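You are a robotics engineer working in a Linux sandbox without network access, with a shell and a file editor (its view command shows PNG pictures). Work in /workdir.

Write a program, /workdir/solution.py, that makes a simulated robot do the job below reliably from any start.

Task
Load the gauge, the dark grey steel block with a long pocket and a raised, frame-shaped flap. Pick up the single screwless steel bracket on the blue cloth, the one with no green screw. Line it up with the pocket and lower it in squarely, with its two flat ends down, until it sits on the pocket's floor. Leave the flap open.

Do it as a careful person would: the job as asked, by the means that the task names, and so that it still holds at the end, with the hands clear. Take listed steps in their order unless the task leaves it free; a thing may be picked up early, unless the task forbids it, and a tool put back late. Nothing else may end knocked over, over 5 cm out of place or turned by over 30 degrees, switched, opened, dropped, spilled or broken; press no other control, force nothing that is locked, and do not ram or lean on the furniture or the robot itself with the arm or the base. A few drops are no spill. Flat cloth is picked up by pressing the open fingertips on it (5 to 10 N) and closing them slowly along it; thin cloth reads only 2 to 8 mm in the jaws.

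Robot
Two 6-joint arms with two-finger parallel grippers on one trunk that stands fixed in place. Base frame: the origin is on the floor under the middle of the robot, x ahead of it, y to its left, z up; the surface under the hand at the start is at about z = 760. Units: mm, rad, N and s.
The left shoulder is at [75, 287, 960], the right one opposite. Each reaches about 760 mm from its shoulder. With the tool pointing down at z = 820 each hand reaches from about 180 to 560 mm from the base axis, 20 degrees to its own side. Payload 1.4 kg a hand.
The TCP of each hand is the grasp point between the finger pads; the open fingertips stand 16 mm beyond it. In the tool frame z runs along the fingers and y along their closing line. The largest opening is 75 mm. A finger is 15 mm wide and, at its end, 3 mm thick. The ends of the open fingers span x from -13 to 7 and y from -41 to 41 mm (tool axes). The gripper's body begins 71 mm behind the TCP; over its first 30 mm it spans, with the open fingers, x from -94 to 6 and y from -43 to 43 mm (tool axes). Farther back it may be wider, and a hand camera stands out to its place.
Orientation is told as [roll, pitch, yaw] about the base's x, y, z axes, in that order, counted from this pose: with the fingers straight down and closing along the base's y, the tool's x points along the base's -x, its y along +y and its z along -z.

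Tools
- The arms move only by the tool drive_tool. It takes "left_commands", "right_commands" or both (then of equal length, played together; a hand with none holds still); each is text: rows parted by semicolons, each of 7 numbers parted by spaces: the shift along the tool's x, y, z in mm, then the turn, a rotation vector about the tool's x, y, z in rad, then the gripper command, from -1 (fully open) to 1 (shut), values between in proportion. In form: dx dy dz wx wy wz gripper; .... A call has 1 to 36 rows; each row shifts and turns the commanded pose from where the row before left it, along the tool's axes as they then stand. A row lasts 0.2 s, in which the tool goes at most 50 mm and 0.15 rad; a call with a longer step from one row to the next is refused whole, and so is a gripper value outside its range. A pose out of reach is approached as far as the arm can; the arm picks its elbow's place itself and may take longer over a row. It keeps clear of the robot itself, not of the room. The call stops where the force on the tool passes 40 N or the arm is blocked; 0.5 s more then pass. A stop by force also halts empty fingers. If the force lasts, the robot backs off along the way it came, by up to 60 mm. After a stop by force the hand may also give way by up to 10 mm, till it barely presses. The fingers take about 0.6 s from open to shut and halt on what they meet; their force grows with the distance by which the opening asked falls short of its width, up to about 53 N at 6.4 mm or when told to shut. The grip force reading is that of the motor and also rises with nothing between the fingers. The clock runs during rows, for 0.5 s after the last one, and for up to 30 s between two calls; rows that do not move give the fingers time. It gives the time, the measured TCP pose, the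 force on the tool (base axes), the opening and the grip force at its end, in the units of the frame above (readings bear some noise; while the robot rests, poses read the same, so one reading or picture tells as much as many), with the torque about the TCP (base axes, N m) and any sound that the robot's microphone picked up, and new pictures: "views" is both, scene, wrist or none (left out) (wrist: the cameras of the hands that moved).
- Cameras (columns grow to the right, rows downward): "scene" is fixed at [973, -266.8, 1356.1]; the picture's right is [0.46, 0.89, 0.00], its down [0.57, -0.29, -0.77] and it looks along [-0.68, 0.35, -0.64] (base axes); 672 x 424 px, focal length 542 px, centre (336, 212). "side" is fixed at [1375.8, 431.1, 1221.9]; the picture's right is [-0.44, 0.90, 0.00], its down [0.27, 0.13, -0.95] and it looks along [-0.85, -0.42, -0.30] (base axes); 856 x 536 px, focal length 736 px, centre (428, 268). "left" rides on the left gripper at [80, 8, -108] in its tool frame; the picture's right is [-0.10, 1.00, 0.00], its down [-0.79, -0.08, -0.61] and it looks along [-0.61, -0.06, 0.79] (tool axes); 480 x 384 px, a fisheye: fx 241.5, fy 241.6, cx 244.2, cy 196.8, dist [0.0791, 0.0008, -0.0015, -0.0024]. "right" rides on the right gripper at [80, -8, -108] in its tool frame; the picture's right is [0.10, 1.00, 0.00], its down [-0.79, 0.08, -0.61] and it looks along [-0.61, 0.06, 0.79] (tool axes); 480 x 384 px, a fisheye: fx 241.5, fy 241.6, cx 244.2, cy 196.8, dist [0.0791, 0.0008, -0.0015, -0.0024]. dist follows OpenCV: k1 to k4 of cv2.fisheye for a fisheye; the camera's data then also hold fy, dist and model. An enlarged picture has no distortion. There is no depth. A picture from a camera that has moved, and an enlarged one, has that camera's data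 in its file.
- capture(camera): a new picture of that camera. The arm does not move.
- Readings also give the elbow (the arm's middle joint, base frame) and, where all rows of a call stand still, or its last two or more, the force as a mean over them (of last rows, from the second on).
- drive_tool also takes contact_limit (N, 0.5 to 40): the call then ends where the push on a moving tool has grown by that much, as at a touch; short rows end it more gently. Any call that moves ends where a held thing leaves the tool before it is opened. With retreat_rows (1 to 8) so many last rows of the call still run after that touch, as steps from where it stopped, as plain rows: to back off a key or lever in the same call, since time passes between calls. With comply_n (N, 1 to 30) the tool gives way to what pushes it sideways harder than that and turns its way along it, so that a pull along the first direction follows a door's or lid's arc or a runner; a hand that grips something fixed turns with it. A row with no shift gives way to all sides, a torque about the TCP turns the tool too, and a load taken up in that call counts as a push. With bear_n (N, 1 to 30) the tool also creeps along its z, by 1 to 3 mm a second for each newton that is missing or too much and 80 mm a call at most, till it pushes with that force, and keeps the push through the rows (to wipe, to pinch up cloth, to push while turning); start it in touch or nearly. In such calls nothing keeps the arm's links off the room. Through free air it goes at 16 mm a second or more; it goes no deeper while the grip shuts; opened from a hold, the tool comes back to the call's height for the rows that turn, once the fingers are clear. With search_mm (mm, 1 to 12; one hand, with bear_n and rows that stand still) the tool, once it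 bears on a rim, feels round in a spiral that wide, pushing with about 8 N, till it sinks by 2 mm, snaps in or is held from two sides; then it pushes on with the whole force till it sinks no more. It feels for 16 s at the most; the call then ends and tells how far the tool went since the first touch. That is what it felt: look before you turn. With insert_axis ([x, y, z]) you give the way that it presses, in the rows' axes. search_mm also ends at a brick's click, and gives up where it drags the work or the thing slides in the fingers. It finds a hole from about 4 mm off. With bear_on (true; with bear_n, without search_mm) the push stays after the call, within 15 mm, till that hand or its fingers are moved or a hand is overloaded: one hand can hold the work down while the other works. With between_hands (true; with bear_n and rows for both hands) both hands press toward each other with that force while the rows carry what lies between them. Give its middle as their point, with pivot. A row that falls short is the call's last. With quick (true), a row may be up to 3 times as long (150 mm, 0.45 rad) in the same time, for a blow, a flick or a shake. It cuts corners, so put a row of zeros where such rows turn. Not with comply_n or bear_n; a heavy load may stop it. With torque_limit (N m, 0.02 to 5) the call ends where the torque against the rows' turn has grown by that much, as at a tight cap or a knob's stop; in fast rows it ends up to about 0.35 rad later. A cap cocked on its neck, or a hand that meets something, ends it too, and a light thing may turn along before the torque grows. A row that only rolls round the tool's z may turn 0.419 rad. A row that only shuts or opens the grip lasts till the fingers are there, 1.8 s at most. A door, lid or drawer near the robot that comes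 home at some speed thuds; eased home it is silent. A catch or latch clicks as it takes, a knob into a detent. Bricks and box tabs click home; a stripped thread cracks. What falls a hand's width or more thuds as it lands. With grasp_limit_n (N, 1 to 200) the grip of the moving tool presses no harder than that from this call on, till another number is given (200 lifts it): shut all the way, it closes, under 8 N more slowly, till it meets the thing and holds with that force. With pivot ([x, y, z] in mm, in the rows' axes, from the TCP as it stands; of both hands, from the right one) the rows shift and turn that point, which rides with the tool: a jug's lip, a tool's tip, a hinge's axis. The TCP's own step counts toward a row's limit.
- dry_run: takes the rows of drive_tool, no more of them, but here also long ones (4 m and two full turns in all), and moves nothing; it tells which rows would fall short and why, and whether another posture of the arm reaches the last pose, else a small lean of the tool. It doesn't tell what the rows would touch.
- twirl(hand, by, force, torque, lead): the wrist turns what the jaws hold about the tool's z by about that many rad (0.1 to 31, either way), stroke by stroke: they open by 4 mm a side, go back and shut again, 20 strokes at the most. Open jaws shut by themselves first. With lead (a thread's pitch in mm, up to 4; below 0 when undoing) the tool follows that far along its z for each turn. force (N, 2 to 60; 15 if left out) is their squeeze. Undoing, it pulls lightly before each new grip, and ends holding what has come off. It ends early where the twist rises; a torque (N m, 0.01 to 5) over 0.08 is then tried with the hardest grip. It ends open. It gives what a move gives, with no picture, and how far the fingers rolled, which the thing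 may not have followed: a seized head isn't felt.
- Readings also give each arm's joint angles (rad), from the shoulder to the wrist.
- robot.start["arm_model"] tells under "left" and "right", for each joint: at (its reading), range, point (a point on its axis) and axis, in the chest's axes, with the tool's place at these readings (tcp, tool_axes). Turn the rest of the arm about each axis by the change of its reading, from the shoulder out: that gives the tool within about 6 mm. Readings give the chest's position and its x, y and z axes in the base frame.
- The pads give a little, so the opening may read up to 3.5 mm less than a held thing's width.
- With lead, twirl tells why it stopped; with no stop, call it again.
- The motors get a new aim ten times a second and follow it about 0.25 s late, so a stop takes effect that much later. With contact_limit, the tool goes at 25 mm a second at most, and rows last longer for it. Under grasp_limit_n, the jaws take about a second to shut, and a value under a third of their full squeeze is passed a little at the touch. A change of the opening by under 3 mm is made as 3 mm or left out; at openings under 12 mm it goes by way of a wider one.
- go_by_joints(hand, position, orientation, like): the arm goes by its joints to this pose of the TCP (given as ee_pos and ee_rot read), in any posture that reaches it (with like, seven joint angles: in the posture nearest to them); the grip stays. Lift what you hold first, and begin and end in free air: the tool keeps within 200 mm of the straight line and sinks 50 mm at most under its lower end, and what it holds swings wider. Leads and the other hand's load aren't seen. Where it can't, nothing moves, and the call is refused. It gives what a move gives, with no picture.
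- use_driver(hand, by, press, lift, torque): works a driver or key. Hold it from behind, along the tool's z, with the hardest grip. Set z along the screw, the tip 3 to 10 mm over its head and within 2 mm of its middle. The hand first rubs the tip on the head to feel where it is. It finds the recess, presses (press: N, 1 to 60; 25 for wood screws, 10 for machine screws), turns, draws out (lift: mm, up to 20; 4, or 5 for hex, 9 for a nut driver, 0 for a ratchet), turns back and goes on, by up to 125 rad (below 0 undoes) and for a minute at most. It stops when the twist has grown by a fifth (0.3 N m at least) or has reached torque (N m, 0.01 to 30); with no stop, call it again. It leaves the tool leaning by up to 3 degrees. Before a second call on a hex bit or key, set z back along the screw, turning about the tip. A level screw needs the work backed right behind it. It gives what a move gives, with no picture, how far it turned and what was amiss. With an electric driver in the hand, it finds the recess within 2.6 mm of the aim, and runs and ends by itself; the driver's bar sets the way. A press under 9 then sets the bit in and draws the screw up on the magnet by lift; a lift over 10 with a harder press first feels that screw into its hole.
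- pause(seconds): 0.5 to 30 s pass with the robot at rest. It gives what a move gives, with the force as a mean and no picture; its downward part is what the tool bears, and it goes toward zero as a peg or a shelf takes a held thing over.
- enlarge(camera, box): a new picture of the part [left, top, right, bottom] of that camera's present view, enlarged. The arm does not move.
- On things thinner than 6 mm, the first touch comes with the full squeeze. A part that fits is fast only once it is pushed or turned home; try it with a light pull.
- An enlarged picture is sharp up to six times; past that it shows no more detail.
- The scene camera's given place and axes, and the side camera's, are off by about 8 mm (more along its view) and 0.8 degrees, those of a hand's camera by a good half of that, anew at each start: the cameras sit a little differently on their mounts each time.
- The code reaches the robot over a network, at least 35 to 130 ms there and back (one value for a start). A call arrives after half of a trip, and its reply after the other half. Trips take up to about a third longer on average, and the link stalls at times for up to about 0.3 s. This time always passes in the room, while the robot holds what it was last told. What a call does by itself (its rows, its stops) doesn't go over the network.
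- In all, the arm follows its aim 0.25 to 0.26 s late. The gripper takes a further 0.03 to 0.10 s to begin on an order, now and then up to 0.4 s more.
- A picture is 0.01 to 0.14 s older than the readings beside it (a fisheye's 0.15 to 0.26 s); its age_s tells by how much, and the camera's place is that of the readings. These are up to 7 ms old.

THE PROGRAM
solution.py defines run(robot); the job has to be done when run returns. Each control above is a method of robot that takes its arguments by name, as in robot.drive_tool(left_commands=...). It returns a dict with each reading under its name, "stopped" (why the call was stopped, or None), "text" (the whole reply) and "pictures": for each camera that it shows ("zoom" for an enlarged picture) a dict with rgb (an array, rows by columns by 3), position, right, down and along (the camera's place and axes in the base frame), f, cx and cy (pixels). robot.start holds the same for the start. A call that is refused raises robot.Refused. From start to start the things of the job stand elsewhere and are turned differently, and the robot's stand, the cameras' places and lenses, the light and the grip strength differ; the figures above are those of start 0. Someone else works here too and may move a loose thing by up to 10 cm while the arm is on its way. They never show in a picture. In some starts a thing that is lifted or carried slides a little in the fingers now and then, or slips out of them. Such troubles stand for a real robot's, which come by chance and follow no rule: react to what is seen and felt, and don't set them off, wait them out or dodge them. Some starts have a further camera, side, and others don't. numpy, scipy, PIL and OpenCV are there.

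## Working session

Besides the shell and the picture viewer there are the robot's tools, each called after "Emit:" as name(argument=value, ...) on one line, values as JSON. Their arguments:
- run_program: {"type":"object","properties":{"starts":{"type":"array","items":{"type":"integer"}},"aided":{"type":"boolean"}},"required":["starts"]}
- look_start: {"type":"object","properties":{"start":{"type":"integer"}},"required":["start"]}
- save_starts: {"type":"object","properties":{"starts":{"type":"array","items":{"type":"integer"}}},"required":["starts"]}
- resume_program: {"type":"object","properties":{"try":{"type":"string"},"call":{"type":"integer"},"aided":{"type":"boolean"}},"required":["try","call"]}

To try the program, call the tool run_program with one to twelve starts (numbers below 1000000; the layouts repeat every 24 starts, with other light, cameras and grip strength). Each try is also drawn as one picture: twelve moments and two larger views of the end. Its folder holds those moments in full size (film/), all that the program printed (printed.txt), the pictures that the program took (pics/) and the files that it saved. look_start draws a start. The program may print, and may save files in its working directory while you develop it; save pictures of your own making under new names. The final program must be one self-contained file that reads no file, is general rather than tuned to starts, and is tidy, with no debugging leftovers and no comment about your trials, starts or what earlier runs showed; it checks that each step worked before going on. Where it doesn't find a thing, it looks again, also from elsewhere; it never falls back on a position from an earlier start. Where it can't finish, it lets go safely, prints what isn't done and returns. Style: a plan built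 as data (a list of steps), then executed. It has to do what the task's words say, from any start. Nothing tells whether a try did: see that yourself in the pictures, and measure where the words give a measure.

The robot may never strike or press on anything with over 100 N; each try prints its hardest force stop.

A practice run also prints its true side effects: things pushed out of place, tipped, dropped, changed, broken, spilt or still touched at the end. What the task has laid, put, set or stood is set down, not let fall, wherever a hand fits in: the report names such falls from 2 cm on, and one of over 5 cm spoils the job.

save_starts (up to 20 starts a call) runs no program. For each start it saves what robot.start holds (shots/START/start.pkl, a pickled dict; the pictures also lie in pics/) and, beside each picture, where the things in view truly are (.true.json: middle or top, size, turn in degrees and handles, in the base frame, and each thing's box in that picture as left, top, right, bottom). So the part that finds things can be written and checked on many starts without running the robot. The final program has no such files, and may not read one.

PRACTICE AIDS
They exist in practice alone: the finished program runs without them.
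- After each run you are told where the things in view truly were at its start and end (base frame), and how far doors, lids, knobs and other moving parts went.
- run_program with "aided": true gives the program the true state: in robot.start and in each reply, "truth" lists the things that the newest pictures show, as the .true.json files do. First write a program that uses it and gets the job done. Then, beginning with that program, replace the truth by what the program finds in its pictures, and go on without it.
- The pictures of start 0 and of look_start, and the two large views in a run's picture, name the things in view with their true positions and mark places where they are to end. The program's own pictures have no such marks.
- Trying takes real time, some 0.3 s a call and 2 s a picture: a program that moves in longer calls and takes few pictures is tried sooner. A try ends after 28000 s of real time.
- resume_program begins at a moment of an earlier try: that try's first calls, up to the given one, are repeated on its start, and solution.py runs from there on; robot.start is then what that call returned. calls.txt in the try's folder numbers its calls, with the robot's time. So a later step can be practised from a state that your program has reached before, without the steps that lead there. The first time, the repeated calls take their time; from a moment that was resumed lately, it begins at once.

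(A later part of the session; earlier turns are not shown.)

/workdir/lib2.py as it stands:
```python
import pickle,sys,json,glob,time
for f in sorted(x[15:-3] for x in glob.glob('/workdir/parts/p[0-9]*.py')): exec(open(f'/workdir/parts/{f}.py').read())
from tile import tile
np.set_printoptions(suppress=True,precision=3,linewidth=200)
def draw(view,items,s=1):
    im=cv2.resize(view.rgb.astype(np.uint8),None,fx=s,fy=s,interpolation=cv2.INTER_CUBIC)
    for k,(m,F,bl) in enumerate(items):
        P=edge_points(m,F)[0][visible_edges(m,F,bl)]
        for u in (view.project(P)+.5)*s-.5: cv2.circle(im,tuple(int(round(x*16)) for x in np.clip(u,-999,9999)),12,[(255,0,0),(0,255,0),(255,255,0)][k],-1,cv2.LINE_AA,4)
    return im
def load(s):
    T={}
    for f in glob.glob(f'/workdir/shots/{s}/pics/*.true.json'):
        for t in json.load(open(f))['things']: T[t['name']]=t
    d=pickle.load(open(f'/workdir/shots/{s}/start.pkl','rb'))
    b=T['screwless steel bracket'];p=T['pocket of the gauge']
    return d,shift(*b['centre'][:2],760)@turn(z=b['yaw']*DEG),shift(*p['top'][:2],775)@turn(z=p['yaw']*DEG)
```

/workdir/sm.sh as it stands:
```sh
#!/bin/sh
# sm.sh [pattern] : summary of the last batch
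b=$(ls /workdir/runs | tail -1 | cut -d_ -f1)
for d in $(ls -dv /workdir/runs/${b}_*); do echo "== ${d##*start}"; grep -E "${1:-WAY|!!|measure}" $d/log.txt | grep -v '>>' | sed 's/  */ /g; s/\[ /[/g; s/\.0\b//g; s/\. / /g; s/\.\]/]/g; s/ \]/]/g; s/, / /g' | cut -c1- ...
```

```bash
cd /workdir && cat parts/p7_job.py
```

```text
# ----------------------------------------------------------------------------
# What is known of the table
# ----------------------------------------------------------------------------

CARRY_HEIGHT = 37.0     # of the bracket's flat ends over the cloth
LOOK_HEIGHT = 115.0     # a hand that is raised by this much passes over the flap
PARKING = {"left": shift(280, 380, 1000) @ DOWN, "right": shift(280, -380, 1000) @ DOWN}
LOOKOUTS = [(side, as_tool([x, sign * y, 970, 0, -lean * DEG, -sign * heading * DEG]))
            for x, y, lean, heading in ((470, 130, 15, 20), (420, 30, 10, 35), (560, 170, 30, 15), (450, 300, 10, 0))
            for side, sign in (("right", -1), ("left", 1))]


class Job:
    """The two hands, and where the gauge and the bracket were last seen."""

    def __init__(self, robot):
        self.robot = robot
        self.hands = {side: Hand(robot, side) for side in PARKING}
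        self.errors = {name: np.zeros(6) for name in ("scene", "side") if name in robot.start["pictures"]}
        self.afar = {}              # the gauge's frame as a fixed camera last told it
        self.gauge = self.bracket = None
        self.regrip = False         # the present hold would not seat it
        self.seated = False

    def holder(self):
        return next((hand for hand in self.hands.values() if hand.load is not None), None)

    def view(self, camera):
        return View(self.robot.capture(camera=camera)["pictures"][camera])

    def travel(self, hand, goal):
        tools = trace(hand.tool(), [], goal) if self.gauge is None else route(hand, goal, self.gauge)
        if tools is None:
            raise Setback(f"the {hand.side} hand has no free way")
        hand.move(tools, 25.0 if hand.load is None else 12.0)

    def park(self, but=None):
        for side, hand in self.hands.items():
            if hand is not but and hand.load is None and norm(gap(hand.tool(), PARKING[side])[:3]) > 40:
                self.travel(hand, PARKING[side])

    def send(self, hand, goal):
        """Brings an empty hand, wide open, to a place from which it is to look."""
        self.park(but=hand)
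        hand.opening = FULL_OPENING
        self.travel(hand, hand.within_reach(goal))
        if not hand.calibrated:
            hand.calibrate()

    def recognise(self, camera, view, place, models, blockers=()):
        """Searches a camera's view for a thing and checks the likeliest spots closely; its frame there or None."""
        if GAUGE not in models:
            blockers = [*blockers, (GAUGE.solids, inv(place) @ self.gauge)]
        for model in models:
            for frame in search(model, view, place, WORK_AREA, 4):
                guess = inv(place) @ frame
                views = enlarged(self.robot, camera, view, apply(guess, model.corners), 25)
                rough = scattered_fit(model, guess, views, 5.0, blockers)
                fit = either_way_round(model, rough, views, blockers)
                if rough.share > 0.4 and is_sound(model, fit) and tilt_of(place @ fit.frame) < 0.3:
                    if model is GAUGE or not has_green_screw(fit, views[0]):
                        return fit.frame
        return None

    def find_from_afar(self, *models):
        for camera, error in self.errors.items():
            view = self.view(camera)
            seen = self.recognise(camera, view, view.place, models)
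            if seen is not None:
                frame = levelled(view.place, seen, models[0])
                if GAUGE in models:
                    self.afar = {camera: frame}
                return nudged(frame, error)
        return None

    def find_by_hand(self, hand, models):
        seen = self.recognise(hand.side, self.view(hand.side), hand.camera(), models, hand.blockers())
        return None if seen is None else hand.anchor(seen, models[0])

    def looks(self, models):
        """Looks for a thing from ever more places, and yields what each look finds."""
        yield self.find_from_afar(*models)
        for hand in self.hands.values():
            yield self.find_by_hand(hand, models)
        self.park()
        yield self.find_from_afar(*models)
        for side, lookout in LOOKOUTS:
            self.send(self.hands[side], lookout)
            yield self.find_by_hand(self.hands[side], models)

    def find(self, name, *models):
        for frame in self.looks(models):
            if frame is not None:
                return frame
        raise Setback(f"the {name} is nowhere to be seen")

    def survey(self):
        if self.holder():
            gauge = self.find_from_afar(GAUGE)
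            if gauge is not None and norm(gap(gauge, self.gauge) * [1, 1, 0, 0, 0, 100]) > 30:
                self.gauge = gauge
        else:
            self.gauge = self.find("gauge", GAUGE)
            self.bracket = self.find("screwless bracket", BRACKET, BRIDGE)

    def sight_gauge(self, hand, margin):
        gauge = hand.sight(self.gauge, margin, GAUGE)
        if gauge is None:
            raise Setback("the gauge is not where it was")
        self.gauge = gauge

    def measure(self, hand, expected):
        """The bracket's frame in the gauge's, both from one picture; expected is the same, roughly."""
        guess = inv(hand.camera()) @ self.gauge
        views = hand.close_view(guess, GAUGE.corners[GAUGE.corners[:, 2] < 10], 10)
        fingers = hand.blockers(False)
        blockers = fingers + [(BRACKET.solids, guess @ expected)]
        gauge = first_sound(GAUGE, near_fits(GAUGE, guess, views, blockers, (8.0, 0.03)), views, blockers)
        if gauge.share < 0.6:
            raise Setback("the gauge is not where it was")
        self.gauge = hand.anchor(gauge.frame, GAUGE)
        guess = gauge.frame @ expected if hand.load is None else inv(hand.mount) @ hand.load
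        blockers = fingers + [(POCKET_WALLS + GAUGE.solids[1:], gauge.frame)]
        bracket = followed(guess, views, blockers)
        if bracket.share < 0.6:
            raise Setback("the bracket can't be made out over the gauge")
        if hand.load is not None:
            hand.load = hand.mount @ bracket.frame
        return inv(gauge.frame) @ bracket.frame


# ----------------------------------------------------------------------------
# Entering the pocket
# ----------------------------------------------------------------------------

# The pocket is tighter than the arm is exact, so its walls do the last of the lining up. The
# bracket's place is told by six lengths (mm): its gap to the leading end wall, the gaps of its
# leading and trailing end to the leading side wall, the heights of these two corners over the
# rim, and how much higher its other side is. A stage steers toward aim until the lengths have
# been under done in as many looks as it asks for.
Stage = namedtuple("Stage", "aim done looks wiggle")
ANY = np.inf
HOVER = np.array((4.0, 2.7, 2.7, 3.5, 8.0, 3.6))
STAGES = [
    Stage((3.5, 2.3, 2.3, -4.0, 0.5, 3.6), (ANY, ANY, ANY, -2.0, ANY, ANY), 1, 0.0),        # first corner in
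    Stage((-1.8, 1.5, 1.7, -3.8, 1.0, 3.6), (1.2, ANY, ANY, -1.2, ANY, ANY), 2, 0.0),       # up to the end wall
    Stage((-1.0, 1.2, 1.4, -4.2, -4.2, 3.6), (ANY, ANY, ANY, -1.5, -2.0, ANY), 1, 0.0),     # second corner in
    Stage((0.3, -1.8, -1.8, -5.0, -5.0, 3.4), (ANY, 1.5, 1.5, -2.5, -2.5, ANY), 2, 0.018),  # up to the side wall
    Stage((0.3, -1.0, -1.0, -7.5, -7.5, 2.5), (ANY, ANY, ANY, -4.6, -4.6, ANY), 1, 0.018),  # down to the floor
    Stage((0.3, 0.0, 0.0, -8.0, -8.0, -0.5), (ANY, ANY, ANY, -4.6, -4.6, 0.8), 2, 0.0),     # flat on the floor
]
WAITING = shift(0, -28, CARRY_HEIGHT - RIM_HEIGHT)


class Entry:
    """A way to enter the pocket: which way round the bracket is, and which of its corners leads."""

    def __init__(self, flip, end, side):
        self.flip, self.end, self.side = turn(z=np.pi * flip), end, side

    def lengths(self, bracket):
        x, y = self.end * BRACKET_HALF[0], self.side * BRACKET_HALF[1]
        first, second, third = apply(bracket @ self.flip, [(x, y, 0), (-x, y, 0), (x, -y, 0)])
        return np.array([POCKET_HALF[0] - self.end * first[0], POCKET_HALF[1] - self.side * first[1],
                         POCKET_HALF[1] - self.side * second[1], first[2], second[2], third[2] - first[2]])

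    def frame(self, lengths):
        """The bracket's frame in the gauge's that has these six lengths."""
        to_end, first_gap, second_gap, first_z, second_z, rise = lengths
        length, width = BRACKET_HALF
        corner = shift(self.end * (POCKET_HALF[0] - to_end), self.side * (POCKET_HALF[1] - first_gap), first_z)
        attitude = (turn(z=self.end * self.side * (second_gap - first_gap) / (2 * length))
                    @ turn(y=self.end * (second_z - first_z) / (2 * length)) @ turn(-self.side * rise / (2 * width)))
        return corner @ attitude @ shift(-self.end * length, -self.side * width) @ self.flip


ENTRIES = [Entry(*each) for each in product((0, 1), (-1, 1), (-1, 1))]


def is_seated(bracket):
    """Whether the bracket (in the gauge's frame) has both flat ends on the pocket's floor."""
    corners = apply(bracket, box((-50, 50), (-15, 15), (0,)))
    return norm(bracket[:2, 3]) < 2.5 and np.all(np.abs(corners[:, 2] + POCKET_DEPTH) < 2.0)


# ----------------------------------------------------------------------------
# Choosing hands, grips and places
# ----------------------------------------------------------------------------

def ease_merit(ease, least):
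    return np.where(ease > least, np.log(np.clip(ease, 0.01, 0.3) / 0.3), -np.inf)


def least_room(tools, openings, gauge, wanted):
    """The least clearance in each wanted row of tool frames."""
    room = np.zeros(len(tools))
    for opening in set(openings):
        index = np.flatnonzero(wanted & (openings == opening))
        room[index] = clearance(tools[index], opening, gauge).reshape(-1, tools.shape[1]).min(axis=1)
    return room


def pick_merits(hand, grips, brackets, gauge, strict=True):
    """How well the hand can take the bracket (one frame, or one for each grip) by each grip."""
    tools = brackets @ np.array([grip.frame for grip in grips])
    tools = np.stack([shift(z=z) @ tools for z in (0, 30, 60)], axis=1)
    ease = np.minimum(hand.ease(tools[:, 0]), hand.ease(tools[:, 2]))
    merits = 0.7 * ease_merit(ease, 0.06 if strict else 0.02) - [grip.cost for grip in grips]
    room = least_room(tools, np.array([grip.opening for grip in grips]), gauge, np.isfinite(merits))
    return merits + np.where(room > (5 if strict else 3), np.minimum(room - 20, 0) / 10, -np.inf)


def entry_merits(hand, grips, gauge, strict=True):
    """How well the hand can seat the bracket in each grip (rows) by each entry (columns)."""
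    brackets = np.array([[shift(z=-POCKET_DEPTH) @ entry.flip, entry.frame(STAGES[0].aim), WAITING @ entry.flip]
                         for entry in ENTRIES])
    tools = np.concatenate([gauge @ brackets @ grip.frame for grip in grips])
    ease = (hand.ease(tools).reshape(-1, 3) + [0, 0, 0.04]).min(axis=1)
    height = np.minimum(camera_height(tools[:, 0]), camera_height(tools[:, 1]))
    sees = (height > 14) & ((inv(gauge) @ tools[:, 0] @ hand.mount)[:, 1, 3] < 30)      # not from behind the flap
    merits = 1.3 * ease_merit(ease * sees, 0.06 if strict else 0.04) + np.minimum(height - 60, 0) / 35
    openings = np.repeat([loosened(grip) for grip in grips], len(ENTRIES))
    widths = np.repeat([grip.width for grip in grips], len(ENTRIES))
    room = np.minimum(least_room(tools[:, :1], openings, gauge, np.isfinite(merits)),
                      least_room(tools[:, 1:2], widths, gauge, np.isfinite(merits)) - 1)
    merits += np.where(room > (1 if strict else -1), np.minimum(room - 5, 0) / 5, -np.inf)
    outward = unit(((gauge[:3, 3] - hand.arm.points[0]) @ gauge[:3, :3])[:2])
    return merits.reshape(len(grips), -1) + [0.15 * (outward @ (entry.end, entry.side) - 1) for entry in ENTRIES]


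def best_entry(job, hand, entries=ENTRIES):
    """The best of the entries for the hold that the hand truly has."""
    merits = entry_merits(hand, [hand.hold()], job.gauge, strict=False)[0]
    merit, index = max((merits[ENTRIES.index(entry)], k) for k, entry in enumerate(entries))
    if merit == -np.inf:
        raise Setback("this hold does not reach into the pocket")
    return entries[index]


def free_spots(job):
    """Frames on bare cloth, away from the gauge, where the bracket could be set down, and their costs."""
    view, cell = job.view("scene"), 5.0
    xs, ys = (np.arange(low, high, cell) for low, high in WORK_AREA)
    x, y = np.meshgrid(xs, ys)
    taken = table_map(view, view.place, xs, ys)
    taken[np.hypot(x - job.bracket[0, 3], y - job.bracket[1, 3]) < 90] = 0
    taken = cv2.blur(taken, (33, 33), borderType=cv2.BORDER_REPLICATE)
    spots, costs = [], []
    for row, column in product(range(0, len(ys), 8), range(0, len(xs), 8)):
        place = np.array([xs[column], ys[row], TABLE_Z])
        beside = apply(inv(job.gauge), place)
        if 170 < norm(beside) < 380 and 340 < place[0] < 600:
            for yaw in np.arange(0, 360, 20) * DEG:
                spots.append(shift(*place) @ turn(z=yaw))
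                way = gap(job.bracket, spots[-1])
                length = norm(beside) + max(beside[1], 0) + norm(way[:2]) + 40 * abs(way[5])
                costs.append(30 * taken[row, column] + length / 800)
    return np.array(spots), np.array(costs)


# ----------------------------------------------------------------------------
# The steps
# ----------------------------------------------------------------------------

def look_over(job, hand, hold):
    """Looks down at the gauge with the hand turned as it will be for seating the bracket."""
    job.send(hand, job.gauge @ shift(0, -28, LOOK_HEIGHT) @ hold)
    job.sight_gauge(hand, 40)
    for camera, frame in job.afar.items():
        if norm(gap(frame, job.gauge) * [1, 1, 0, 0, 0, 200]) < 45:
            job.errors[camera] = gap(frame, job.gauge)


def pick_up(job, hand, grip):
    job.send(hand, shift(z=LOOK_HEIGHT) @ job.bracket @ grip.frame)
    gauge = hand.sight(job.gauge, 25, GAUGE) if norm(gap(job.gauge, job.bracket)[:2]) < 200 else None
    gauge = job.gauge if gauge is None else gauge
    for height, margin in ((50, 40), (20, 15), (0, 12)):
        bracket = hand.sight(job.bracket, margin, BRACKET, BRIDGE)
        if bracket is None:
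            raise Setback("the bracket is not where it was")
        turned = abs(wrapped(yaw_of(bracket) - yaw_of(job.bracket)))
        job.bracket = bracket
        if turned > 0.5 or pick_merits(hand, [grip], bracket, gauge, strict=False)[0] == -np.inf:
            raise Setback("the bracket needs another grip")
        goal = shift(z=height) @ bracket @ grip.frame
        hand.opening = grip.opening
        hand.move([shift(z=0.7 * (hand.tool() - goal)[2, 3]) @ goal, shift(z=2) @ goal], 10.0)
        hand.settle(goal, 1.2 + height / 20)

    load = hand.between_jaws(inv(hand.tool()) @ job.bracket)
    if load is None or norm((grip.frame @ load)[:3, 3]) > 8:
        raise Setback("the bracket is not between the fingers")
    hand.settle(hand.tool() @ load @ grip.frame)
    hand.grip = grip
    hand.set_opening(0.0, grasp_limit_n=grip.force)
    if not hand.holds():
        raise Setback("the fingers did not close on the bracket")
    hand.load = inv(grip.frame)
    hand.move([shift(z=CARRY_HEIGHT) @ hand.tool()], 8.0)
    check_hold(hand)


def check_hold(hand):
    load = hand.between_jaws(hand.load) if hand.holds() else None
    if load is None:
        raise Setback("the bracket has shifted in the fingers")
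    hand.load = load


def set_down(job, hand, spot):
    job.travel(hand, shift(z=CARRY_HEIGHT) @ spot @ inv(hand.load))
    check_hold(hand)
    hand.move([shift(z=14) @ spot @ inv(hand.load)], 6.0)
    heights = [hand.read()[2, 3]]
    while len(heights) < 4 or heights[-4] - heights[-1] > 2.0 or (hand.tool() @ hand.load)[2, 3] > TABLE_Z + 10:
        if len(heights) > 16:
            raise Setback("the bracket did not come down on the cloth")
        hand.drive([shift(z=-3) @ hand.aim], 3.0)
        heights.append(hand.read()[2, 3])
    job.bracket = spot
    hand.release()
    hand.rise(LOOK_HEIGHT)


def line_up(job, hand):
    """Brings the bracket over the gauge, on the side that is free of the flap."""
    job.survey()
    job.regrip = True
    flip = best_entry(job, hand).flip
    job.travel(hand, job.gauge @ WAITING @ flip @ inv(hand.load))
    hand.feel_play()
    check_hold(hand)
    job.sight_gauge(hand, 20)


def lower_in(job, hand):
    for _ in range(5):
        held = inv(job.gauge) @ hand.tool() @ hand.load
        entry = best_entry(job, hand, [each for each in ENTRIES if (held @ each.flip)[0, 0] > 0])
        start = job.gauge @ shift(0, -3, 7) @ entry.frame(HOVER) @ inv(hand.load)
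        hand.drive([nudged(hand.aim, gap(hand.tool(), start))], 4.0)
        if feel_way_in(job, hand, entry):
            return
        hand.drive([hand.read(), shift(z=20) @ hand.read()], 4.0)
    raise Setback("the bracket would not enter the pocket")


def feel_way_in(job, hand, entry):
    """Steers the bracket through the stages by sight; false if it sticks or jumps out again."""
    def look():
        return entry.lengths(job.measure(hand, inv(job.gauge) @ hand.tool() @ hand.load))

    lengths = look()
    for stage in STAGES:
        passed = 0
        for _ in range(16 if stage is STAGES[0] else 8):
            if stage is not STAGES[0] and (lengths[3] > 0 or lengths[:3].min() < -2.5):
                return False
            astray = lengths[3] > -1.5 and not (0.7 < lengths[0] < 8 and 0.7 < lengths[1] < 6.5)
            change = (HOVER if astray and stage is STAGES[0] else stage.aim) - lengths
            change[3:5] -= min(0.0, change[3:5].mean() + 4.5)
            change[5] = np.clip(change[5], -1.4, 1.4)
            goal = job.gauge @ entry.frame(lengths + 0.8 * change) @ inv(hand.load)
            hand.creep(gap(hand.tool(), goal), stage.wiggle)
            lengths = look()
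            passed += np.all(lengths < stage.done)
            if passed == stage.looks:
                break
        else:
            return False
    return True


def let_go(job, hand):
    job.bracket = hand.tool() @ hand.load
    hand.release()
    tool, away = hand.tool(), -job.gauge[:3, 1]
    hand.move([shift(z=22) @ tool, shift(*12 * away + [0, 0, 50]) @ tool], 5.0)


def inspect(job, hand):
    bracket = job.measure(hand, inv(job.gauge) @ job.bracket)
    job.bracket = job.gauge @ bracket
    if not is_seated(bracket):
        raise Setback("the bracket does not sit on the pocket's floor")
    job.seated = True


def withdraw(job, hand):
    hand.rise(LOOK_HEIGHT - 40)
    job.park()


# ----------------------------------------------------------------------------
# The plan
# ----------------------------------------------------------------------------

Step = namedtuple("Step", "words action arguments")


def make_plan(job):
    """The steps from the present state on; the bracket changes hands or grips on the cloth if need be."""
    holder = job.holder()
    if holder:
        job.bracket = holder.tool() @ holder.load
        holds = [(0.0, holder, holder.hold())]
    else:
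        job.regrip = False
        holds = [(merit, hand, grip) for hand in job.hands.values()
                 for merit, grip in zip(pick_merits(hand, GRIPS, job.bracket, job.gauge), GRIPS) if merit > -np.inf]
    seatings = []
    for hand in job.hands.values():
        options = [(-grip.cost - 1.2, grip, True) for grip in GRIPS if grip.seats]
        options += [(merit, grip, False) for merit, who, grip in holds
                    if who is hand and grip.seats and not job.regrip]
        for (merit, grip, relayed), row in zip(options, entry_merits(hand, [each[1] for each in options], job.gauge)):
            seatings.append((merit + row.max(), hand, grip, ENTRIES[row.argmax()], relayed))
    merit, hand, grip, entry, relayed = max(seatings, key=lambda seating: seating[0])
    if not holds or merit == -np.inf:
        raise Setback(f"the {'pocket' if holds else 'bracket'} is out of reach")

    look = Step("look at the gauge", look_over, (hand, entry.flip @ grip.frame))
    pick = Step("pick up the bracket", pick_up, (hand, grip))
    plan = [] if holder else [look, pick]
    if relayed:
        _, giver, first_grip = max(holds, key=lambda hold: hold[0])
        spots, costs = free_spots(job)
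        merits = sum(pick_merits(who, [how] * len(spots), spots, job.gauge)
                     for who, how in ((giver, first_grip), (hand, grip))) - costs
        if merits.max() == -np.inf:
            raise Setback("there is no room to change the grip")
        fetch = Step("pick up the bracket", pick_up, (giver, first_grip))
        put = Step("set it down for a better grip", set_down, (giver, spots[merits.argmax()]))
        plan = [put, look, pick] if holder else [look, fetch, put, pick]
    return plan + [Step("line it up with the pocket", line_up, (hand,)),
                   Step("lower it to the pocket's floor", lower_in, (hand,)),
                   Step("let go of it", let_go, (hand,)),
                   Step("see that it sits", inspect, (hand,)),
                   Step("take the hands clear", withdraw, (hand,))]


def recover(job):
    """Brings the hands back into free air after a setback."""
    for hand in job.hands.values():
        if hand.grip is not None and not hand.holds():
            hand.release()
        lowest = TABLE_Z + 25 + (LOOK_HEIGHT if hand.load is None else CARRY_HEIGHT)
        if hand.tool()[2, 3] < lowest - 8:
            hand.rise(lowest - hand.tool()[2, 3])


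def run(robot):
    job = Job(robot)
    trouble = None
    for _ in range(5):
        doing = "find the gauge and the bracket"
        try:
            if trouble:
                recover(job)
            job.survey()
            for doing, action, arguments in make_plan(job):
                action(job, *arguments)
            return
        except (Setback, robot.Refused) as error:
            trouble = f"could not {doing}: {error}"
            print(trouble)
```

```bash
cd /workdir && cat parts/dev1.py parts/dev2.py; cat ov.py st.py
```

```text
# ---- development hooks
import pickle,time,os,traceback
np.set_printoptions(suppress=True,precision=2,linewidth=200)
LOGF=open('log.txt','w')
def log(*a): print(*a,file=LOGF,flush=True)
def six(T): return np.r_[T[:3,3],Rotation.from_matrix(T[:3,:3]).as_euler('xyz')/DEG]
def deg6(s): return np.r_[s[:3],s[3:]/DEG]
PICS={}
class Spy:
    def __init__(s,robot): s.r=robot;s.start=robot.start;s.n=0;s.truth={};s.note(robot.start);s.f=open('replies.txt','w')
    def note(s,r):
        for t in r.get('truth') or []: s.truth[t['name'].split()[0]]=t
    def __getattr__(s,k):
        def f(**kw):
            s.n+=1;r=getattr(s.r,k)(**kw);s.note(r)
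            for p in r.get('pictures',{}).values(): p['n']=s.n;PICS[s.n]=p
            print('##',s.n,k,{a:str(b)[:80] for a,b in kw.items()},'\n',r['text'],file=s.f,flush=True)
            return r
        return f
    def B(s): b=s.truth['screwless'];return shift(*b['centre'][:2],760)@turn(z=b['yaw']*DEG)
    def G(s): p=s.truth['pocket'];return shift(*p['top'][:2],775)@turn(z=p['yaw']*DEG)
FITS={};REG={}
_fit=fit_model
def fit_model(model,guess,views,reaches,blockers=(),*a,**k):
    f=_fit(model,guess,views,reaches,blockers,*a,**k);key='B' if model is BRACKET else 'R' if model is BRIDGE else 'G' if model is GAUGE else 'F'
    REG[id(f)]=(f,[(v.lens.get('n',0),key,(None,f.share,f.frame,list(blockers),f.count)) for v in views])
    for n,k,x in REG[id(f)][1]: FITS.setdefault(n,{})[k]=x
    return f
def dump(): pickle.dump((FITS,PICS),open('fits.pkl','wb'))
import sys
def _wrap(name,post=None):
    f=globals()[name]
    def g(*a,**k):
        t=time.process_time();log(R.n,'>>',name)
        try: r=f(*a,**k)
        except Exception as e: log(R.n,'!!',name,repr(e),truth());raise
        if post: post(r,*a)
        log(R.n,'<<',name,'cpu %.1f'%(time.process_time()-t),truth());return r
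    globals()[name]=g
def truth():
    b=R.truth.get('screwless')
    return (b['centre'],b['yaw'],b['tilt'],b['foot_top_z']) if b else ''
def desc(a):
    if isinstance(a,Hand): return a.side
    if isinstance(a,Grip): return 'grip w%.0f %s cost %.2f'%(a.width,deg6(as_vector(a.frame)).round(),a.cost)
    if isinstance(a,Entry): return 'entry %d %d'%(a.end,a.side)
    if isinstance(a,np.ndarray): return str(six(a).round())
    return str(a)
_wrap('make_plan',lambda r,job:[log('    plan',s.words,[desc(a) for a in s.arguments]) for s in r[:-5]]+[log('    plan G',six(job.gauge),'B',six(job.bracket))])
for _n in('look_over','pick_up','set_down','line_up','lower_in','let_go','inspect','recover'): _wrap(_n)
TR=[]
def _fw(r,j,h,e): log(R.n,'WAY',r,h.side[0],'w%.0f'%h.grip.width,e.end,e.side,'ease %.2f'%h.arm.ease(h.aim)[0],''.join(TR));TR.clear()
_wrap('feel_way_in',_fw)
def _wm(cls,name,post):
    f=getattr(cls,name)
    def g(*a,**k):
        r=f(*a,**k);post(r,*a);return r
    setattr(cls,name,g)
_best=best_of
def best_of(*fits):
    b=_best(*fits)
    if id(b) in REG:
        for n,k,x in REG[id(b)][1]: FITS[n][k]=x
    return b
_fol=followed
def followed(*a): return best_of(_fol(*a))
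def sh(): return ' '.join('%s%.2f/%d'%(k,v[1],v[4]) for k,v in FITS.get(R.n,{}).items())
_wm(Hand,'sight',lambda r,h,e,*a:log(R.n,'sight',h.side,sh(),None if r is None else deg6(gap(e,r))[[0,1,5]].round(1),'bias',deg6(h.bias)[2:5].round(1)))
_wm(Hand,'between_jaws',lambda r,h,e:log(R.n,'jaws',sh(),None if r is None else six(inv(e)@r).round(1),h.value('gripper_width')))
_wm(Hand,'calibrate',lambda r,h:log(R.n,'cal',sh(),six(h.mount).round(1)))
_wm(Hand,'feel_play',lambda r,h:log(R.n,'play',(h.play[:,1]*1e3).round()))
_wm(Job,'find_from_afar',lambda r,j,*m:log(R.n,'afar',sh(),None if r is None else six(r)[[0,1,5]].round()))
_wm(Job,'find_by_hand',lambda r,j,h,m:log(R.n,'byhand',h.side,sh(),None if r is None else six(r)))
LAST={}
def _m(r,j,h,e):
    LAST['t']='F %s lag %s'%((j.gauge[:3,:3].T@h.value('force')).round(),(h.lags()*1e3).round())
    if h.load is None: log(R.n,'measure',sh(),six(r))
_wm(Job,'measure',_m)
def _l(r,e,b):
    f=sys._getframe(3);st=f.f_locals.get('stage');k='-' if st is None else str([s is st for s in STAGES].index(True));TR.append(k)
    log(R.n,' L',k,sh(),r.round(1),LAST.get('t'),truth()[3] if truth() else '')
_wm(Entry,'lengths',_l)
_run=run
def run(robot):
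    global R
    R=Spy(robot);R.Refused=robot.Refused
    try: _run(R)
    finally: dump()
from lib2 import *
d=sys.argv[1]
if d.isdigit(): d=sorted(glob.glob(f'/workdir/runs/*_start{d}'))[-1]
F,P=pickle.load(open(d+'/fits.pkl','rb'));s=float(sys.argv[2]);ims=[]
ns=[int(x) for x in sys.argv[3:]] or sorted(F)
if len(ns)==2 and ns[1]<0: ns=[n for n in range(ns[0],-ns[1]+1) if n in P]
for n in ns:
    if n not in P: continue
    im=P[n]['rgb'];k=s*480/im.shape[1];v=View(P[n])
    im=cv2.resize(im,None,fx=k,fy=k,interpolation=cv2.INTER_CUBIC if k>1 else cv2.INTER_AREA);t=str(n)
    for nm,x in F.get(n,{}).items():
        m=dict(R=BRIDGE,B=BRACKET,G=GAUGE,F=hand_model(75.))[nm]
        for u in (v.project(edge_points(m,x[2])[0][visible_edges(m,x[2],x[3])])+.5)*k-.5: cv2.circle(im,tuple(int(round(a*16)) for a in np.clip(u,-999,9999)),8,dict(R=(255,0,255),B=(255,0,0),G=(0,255,0),F=(255,255,0))[nm],-1,cv2.LINE_AA,4)
        t+=' %s%.2f'%(nm,x[1])
    cv2.putText(im,t,(25,14),0,.5,(255,255,0));ims.append(im)
tile(ims,'v/m.png',min(len(ims),int(1950/(480*s))))
import sys,subprocess
from PIL import Image
ims=[]
for a in sys.argv[1:]:
    subprocess.run('python3 ov.py '+a,shell=True);ims.append(Image.open('v/m.png').copy())
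c=Image.new('RGB',(max(i.width for i in ims),sum(i.height for i in ims)));y=0
for i in ims: c.paste(i,(0,y));y+=i.height
c.save('v/m.png')
```

Emit:
run_program(starts=[0,1,4,12], aided=true)

```text
start 0: the program ran to its end; ended at 159 s after 108 calls; force stops 0; side effects: none; picture: runs/014_start0/film.png
truly, at the start (base frame, mm): screwless steel bracket middle [609.0, 75.0, 770.0], turned 24.0 degrees; pocket of the gauge top [574.0, -87.0, 769.0], turned -126.0 degrees; flap of the gauge middle [601.0, -107.0, 821.0], turned to 100.0 degrees (shut 0.0, open 100.0); steel pocket gauge middle [571.0, -84.0, 772.0], turned -126.0 degrees
truly, at the end (base frame, mm): screwless steel bracket middle [574.0, -87.0, 780.0], turned 53.0 degrees; pocket of the gauge top [574.0, -87.0, 769.0], turned -126.0 degrees; brown liner paper middle [420.0, 450.0, 760.0], its own corners [[556.0, 289.0, 760.0], [533.0, 629.0, 760.0], [283.0, 611.0, 760.0], [307.0, 272.0, 760.0]], 100% lying open; cream rag middle [540.0, -493.0, 777.0], its own corners [[533.0, -516.0, 761.0], [449.0, -506.0, 779.0], [533.0, -363.0, 761.0], [624.0, -503.0, 761.0]], 35% lying open
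truly, parts that move: flap of the gauge turns from 0 (shut) to 100 (open) degrees: 100 at the start, 100 to 100 on the way, 100 at the end

start 1: the program ran to its end; ended at 111 s after 76 calls; force stops 0; side effects: none; picture: runs/014_start1/film.png
truly, at the start (base frame, mm): screwless steel bracket middle [426.0, 110.0, 770.0], turned 98.0 degrees; pocket of the gauge top [638.0, -71.0, 769.0], turned -69.0 degrees; brown liner paper middle [420.0, 450.0, 760.0], its own corners [[557.0, 289.0, 760.0], [533.0, 628.0, 760.0], [283.0, 611.0, 760.0], [307.0, 272.0, 760.0]], 100% lying open; steel pocket gauge middle [634.0, -72.0, 772.0], turned -69.0 degrees; flap of the gauge middle [670.0, -59.0, 821.0], turned to 100.0 degrees (shut 0.0, open 100.0)
truly, at the end (base frame, mm): screwless steel bracket middle [638.0, -71.0, 780.0], turned 111.0 degrees; pocket of the gauge top [638.0, -71.0, 769.0], turned -69.0 degrees; brown liner paper middle [420.0, 450.0, 760.0], its own corners [[557.0, 289.0, 760.0], [533.0, 628.0, 760.0], [283.0, 611.0, 760.0], [307.0, 272.0, 760.0]], 100% lying open; cream rag middle [540.0, -493.0, 777.0], its own corners [[533.0, -516.0, 761.0], [449.0, -507.0, 779.0], [533.0, -364.0, 761.0], [624.0, -503.0, 761.0]], 35% lying open
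truly, parts that move: flap of the gauge turns from 0 (shut) to 100 (open) degrees: 100 at the start, 100 to 100 on the way, 100 at the end

start 4: the program ran to its end; ended at 127 s after 85 calls; force stops 0; side effects: none; picture: runs/014_start4/film.png
truly, at the start (base frame, mm): screwless steel bracket middle [456.0, 114.0, 770.0], turned -72.0 degrees; pocket of the gauge top [544.0, -90.0, 769.0], turned 152.0 degrees; flap of the gauge middle [528.0, -120.0, 821.0], turned to 100.0 degrees (shut 0.0, open 100.0); steel pocket gauge middle [546.0, -86.0, 772.0], turned 152.0 degrees; brown liner paper middle [420.0, 400.0, 760.0], its own corners [[557.0, 239.0, 760.0], [533.0, 578.0, 760.0], [283.0, 561.0, 760.0], [307.0, 222.0, 760.0]], 100% lying open
truly, at the end (base frame, mm): screwless steel bracket middle [544.0, -90.0, 780.0], turned -28.0 degrees; pocket of the gauge top [544.0, -90.0, 769.0], turned 152.0 degrees; brown liner paper middle [420.0, 400.0, 760.0], its own corners [[557.0, 239.0, 760.0], [533.0, 578.0, 760.0], [283.0, 561.0, 760.0], [307.0, 222.0, 760.0]], 100% lying open; cream rag middle [540.0, -543.0, 777.0], its own corners [[533.0, -566.0, 761.0], [449.0, -557.0, 779.0], [533.0, -414.0, 761.0], [624.0, -553.0, 761.0]], 35% lying open; flap of the gauge middle [528.0, -120.0, 821.0], turned to 100.0 degrees (shut 0.0, open 100.0)
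truly, parts that move: flap of the gauge turns from 0 (shut) to 100 (open) degrees: 100 at the start, 100 to 100 on the way, 100 at the end
could not pick up the bracket: the bracket is not where it was

start 12: the program ran to its end; ended at 104 s after 78 calls; force stops 0; side effects: none; picture: runs/014_start12/film.png
truly, at the start (base frame, mm): screwless steel bracket middle [470.0, 110.0, 770.0], turned -49.0 degrees; pocket of the gauge top [541.0, -235.0, 769.0], turned -31.0 degrees; brown liner paper middle [420.0, 400.0, 760.0], its own corners [[557.0, 239.0, 760.0], [533.0, 578.0, 760.0], [283.0, 561.0, 760.0], [307.0, 222.0, 760.0]], 100% lying open; flap of the gauge middle [559.0, -206.0, 821.0], turned to 100.0 degrees (shut 0.0, open 100.0); steel pocket gauge middle [539.0, -238.0, 772.0], turned -31.0 degrees; cream rag middle [540.0, -543.0, 777.0], its own corners [[533.0, -566.0, 761.0], [449.0, -557.0, 779.0], [533.0, -414.0, 761.0], [624.0, -553.0, 761.0]], 35% lying open
truly, at the end (base frame, mm): screwless steel bracket middle [541.0, -235.0, 780.0], turned -31.0 degrees; pocket of the gauge top [541.0, -235.0, 769.0], turned -31.0 degrees; brown liner paper middle [420.0, 400.0, 760.0], its own corners [[557.0, 239.0, 760.0], [533.0, 578.0, 760.0], [283.0, 561.0, 760.0], [307.0, 222.0, 760.0]], 100% lying open; flap of the gauge middle [559.0, -206.0, 821.0], turned to 100.0 degrees (shut 0.0, open 100.0); steel pocket gauge middle [539.0, -238.0, 772.0], turned -31.0 degrees; cream rag middle [540.0, -543.0, 777.0], its own corners [[533.0, -566.0, 761.0], [449.0, -557.0, 779.0], [533.0, -414.0, 761.0], [624.0, -553.0, 761.0]], 35% lying open
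truly, parts that move: flap of the gauge turns from 0 (shut) to 100 (open) degrees: 100 at the start, 100 to 100 on the way, 100 at the end
```

```bash
cd /workdir && ./sm.sh; cp solution.py good_dev_014.py; mkdir -p bak/014 && cp parts/*.py bak/014/
```

```text
== 0
102 WAY True r w12 -1 -1 ease 0.31 -0000112233345555
106 measure G0.86/373 B0.99/363 [0.06 0.11 -6.13 0.25 -0.15 179.89]
== 1
70 WAY True r w67 -1 1 ease 0.36 -0000011223345555
74 measure G0.91/492 B0.97/385 [-0.29 -0.28 -5.82 -0.5 -0.15 179.93]
== 4
14 !! pick_up Setback('the bracket is not where it was') ([451 33 770] -72 0 [760 780])
79 WAY True l w12 1 1 ease 0.10 -0000111223344555
83 measure G0.85/323 B0.98/342 [0.73 0.06 -5.96 0.06 -0.26 179.76]
== 12
72 WAY True r w67 1 1 ease 0.47 -000011123345555
76 measure G0.93/557 B0.97/395 [-0.24 -0.53 -5.61 0.71 -0.02 -0.23]
```

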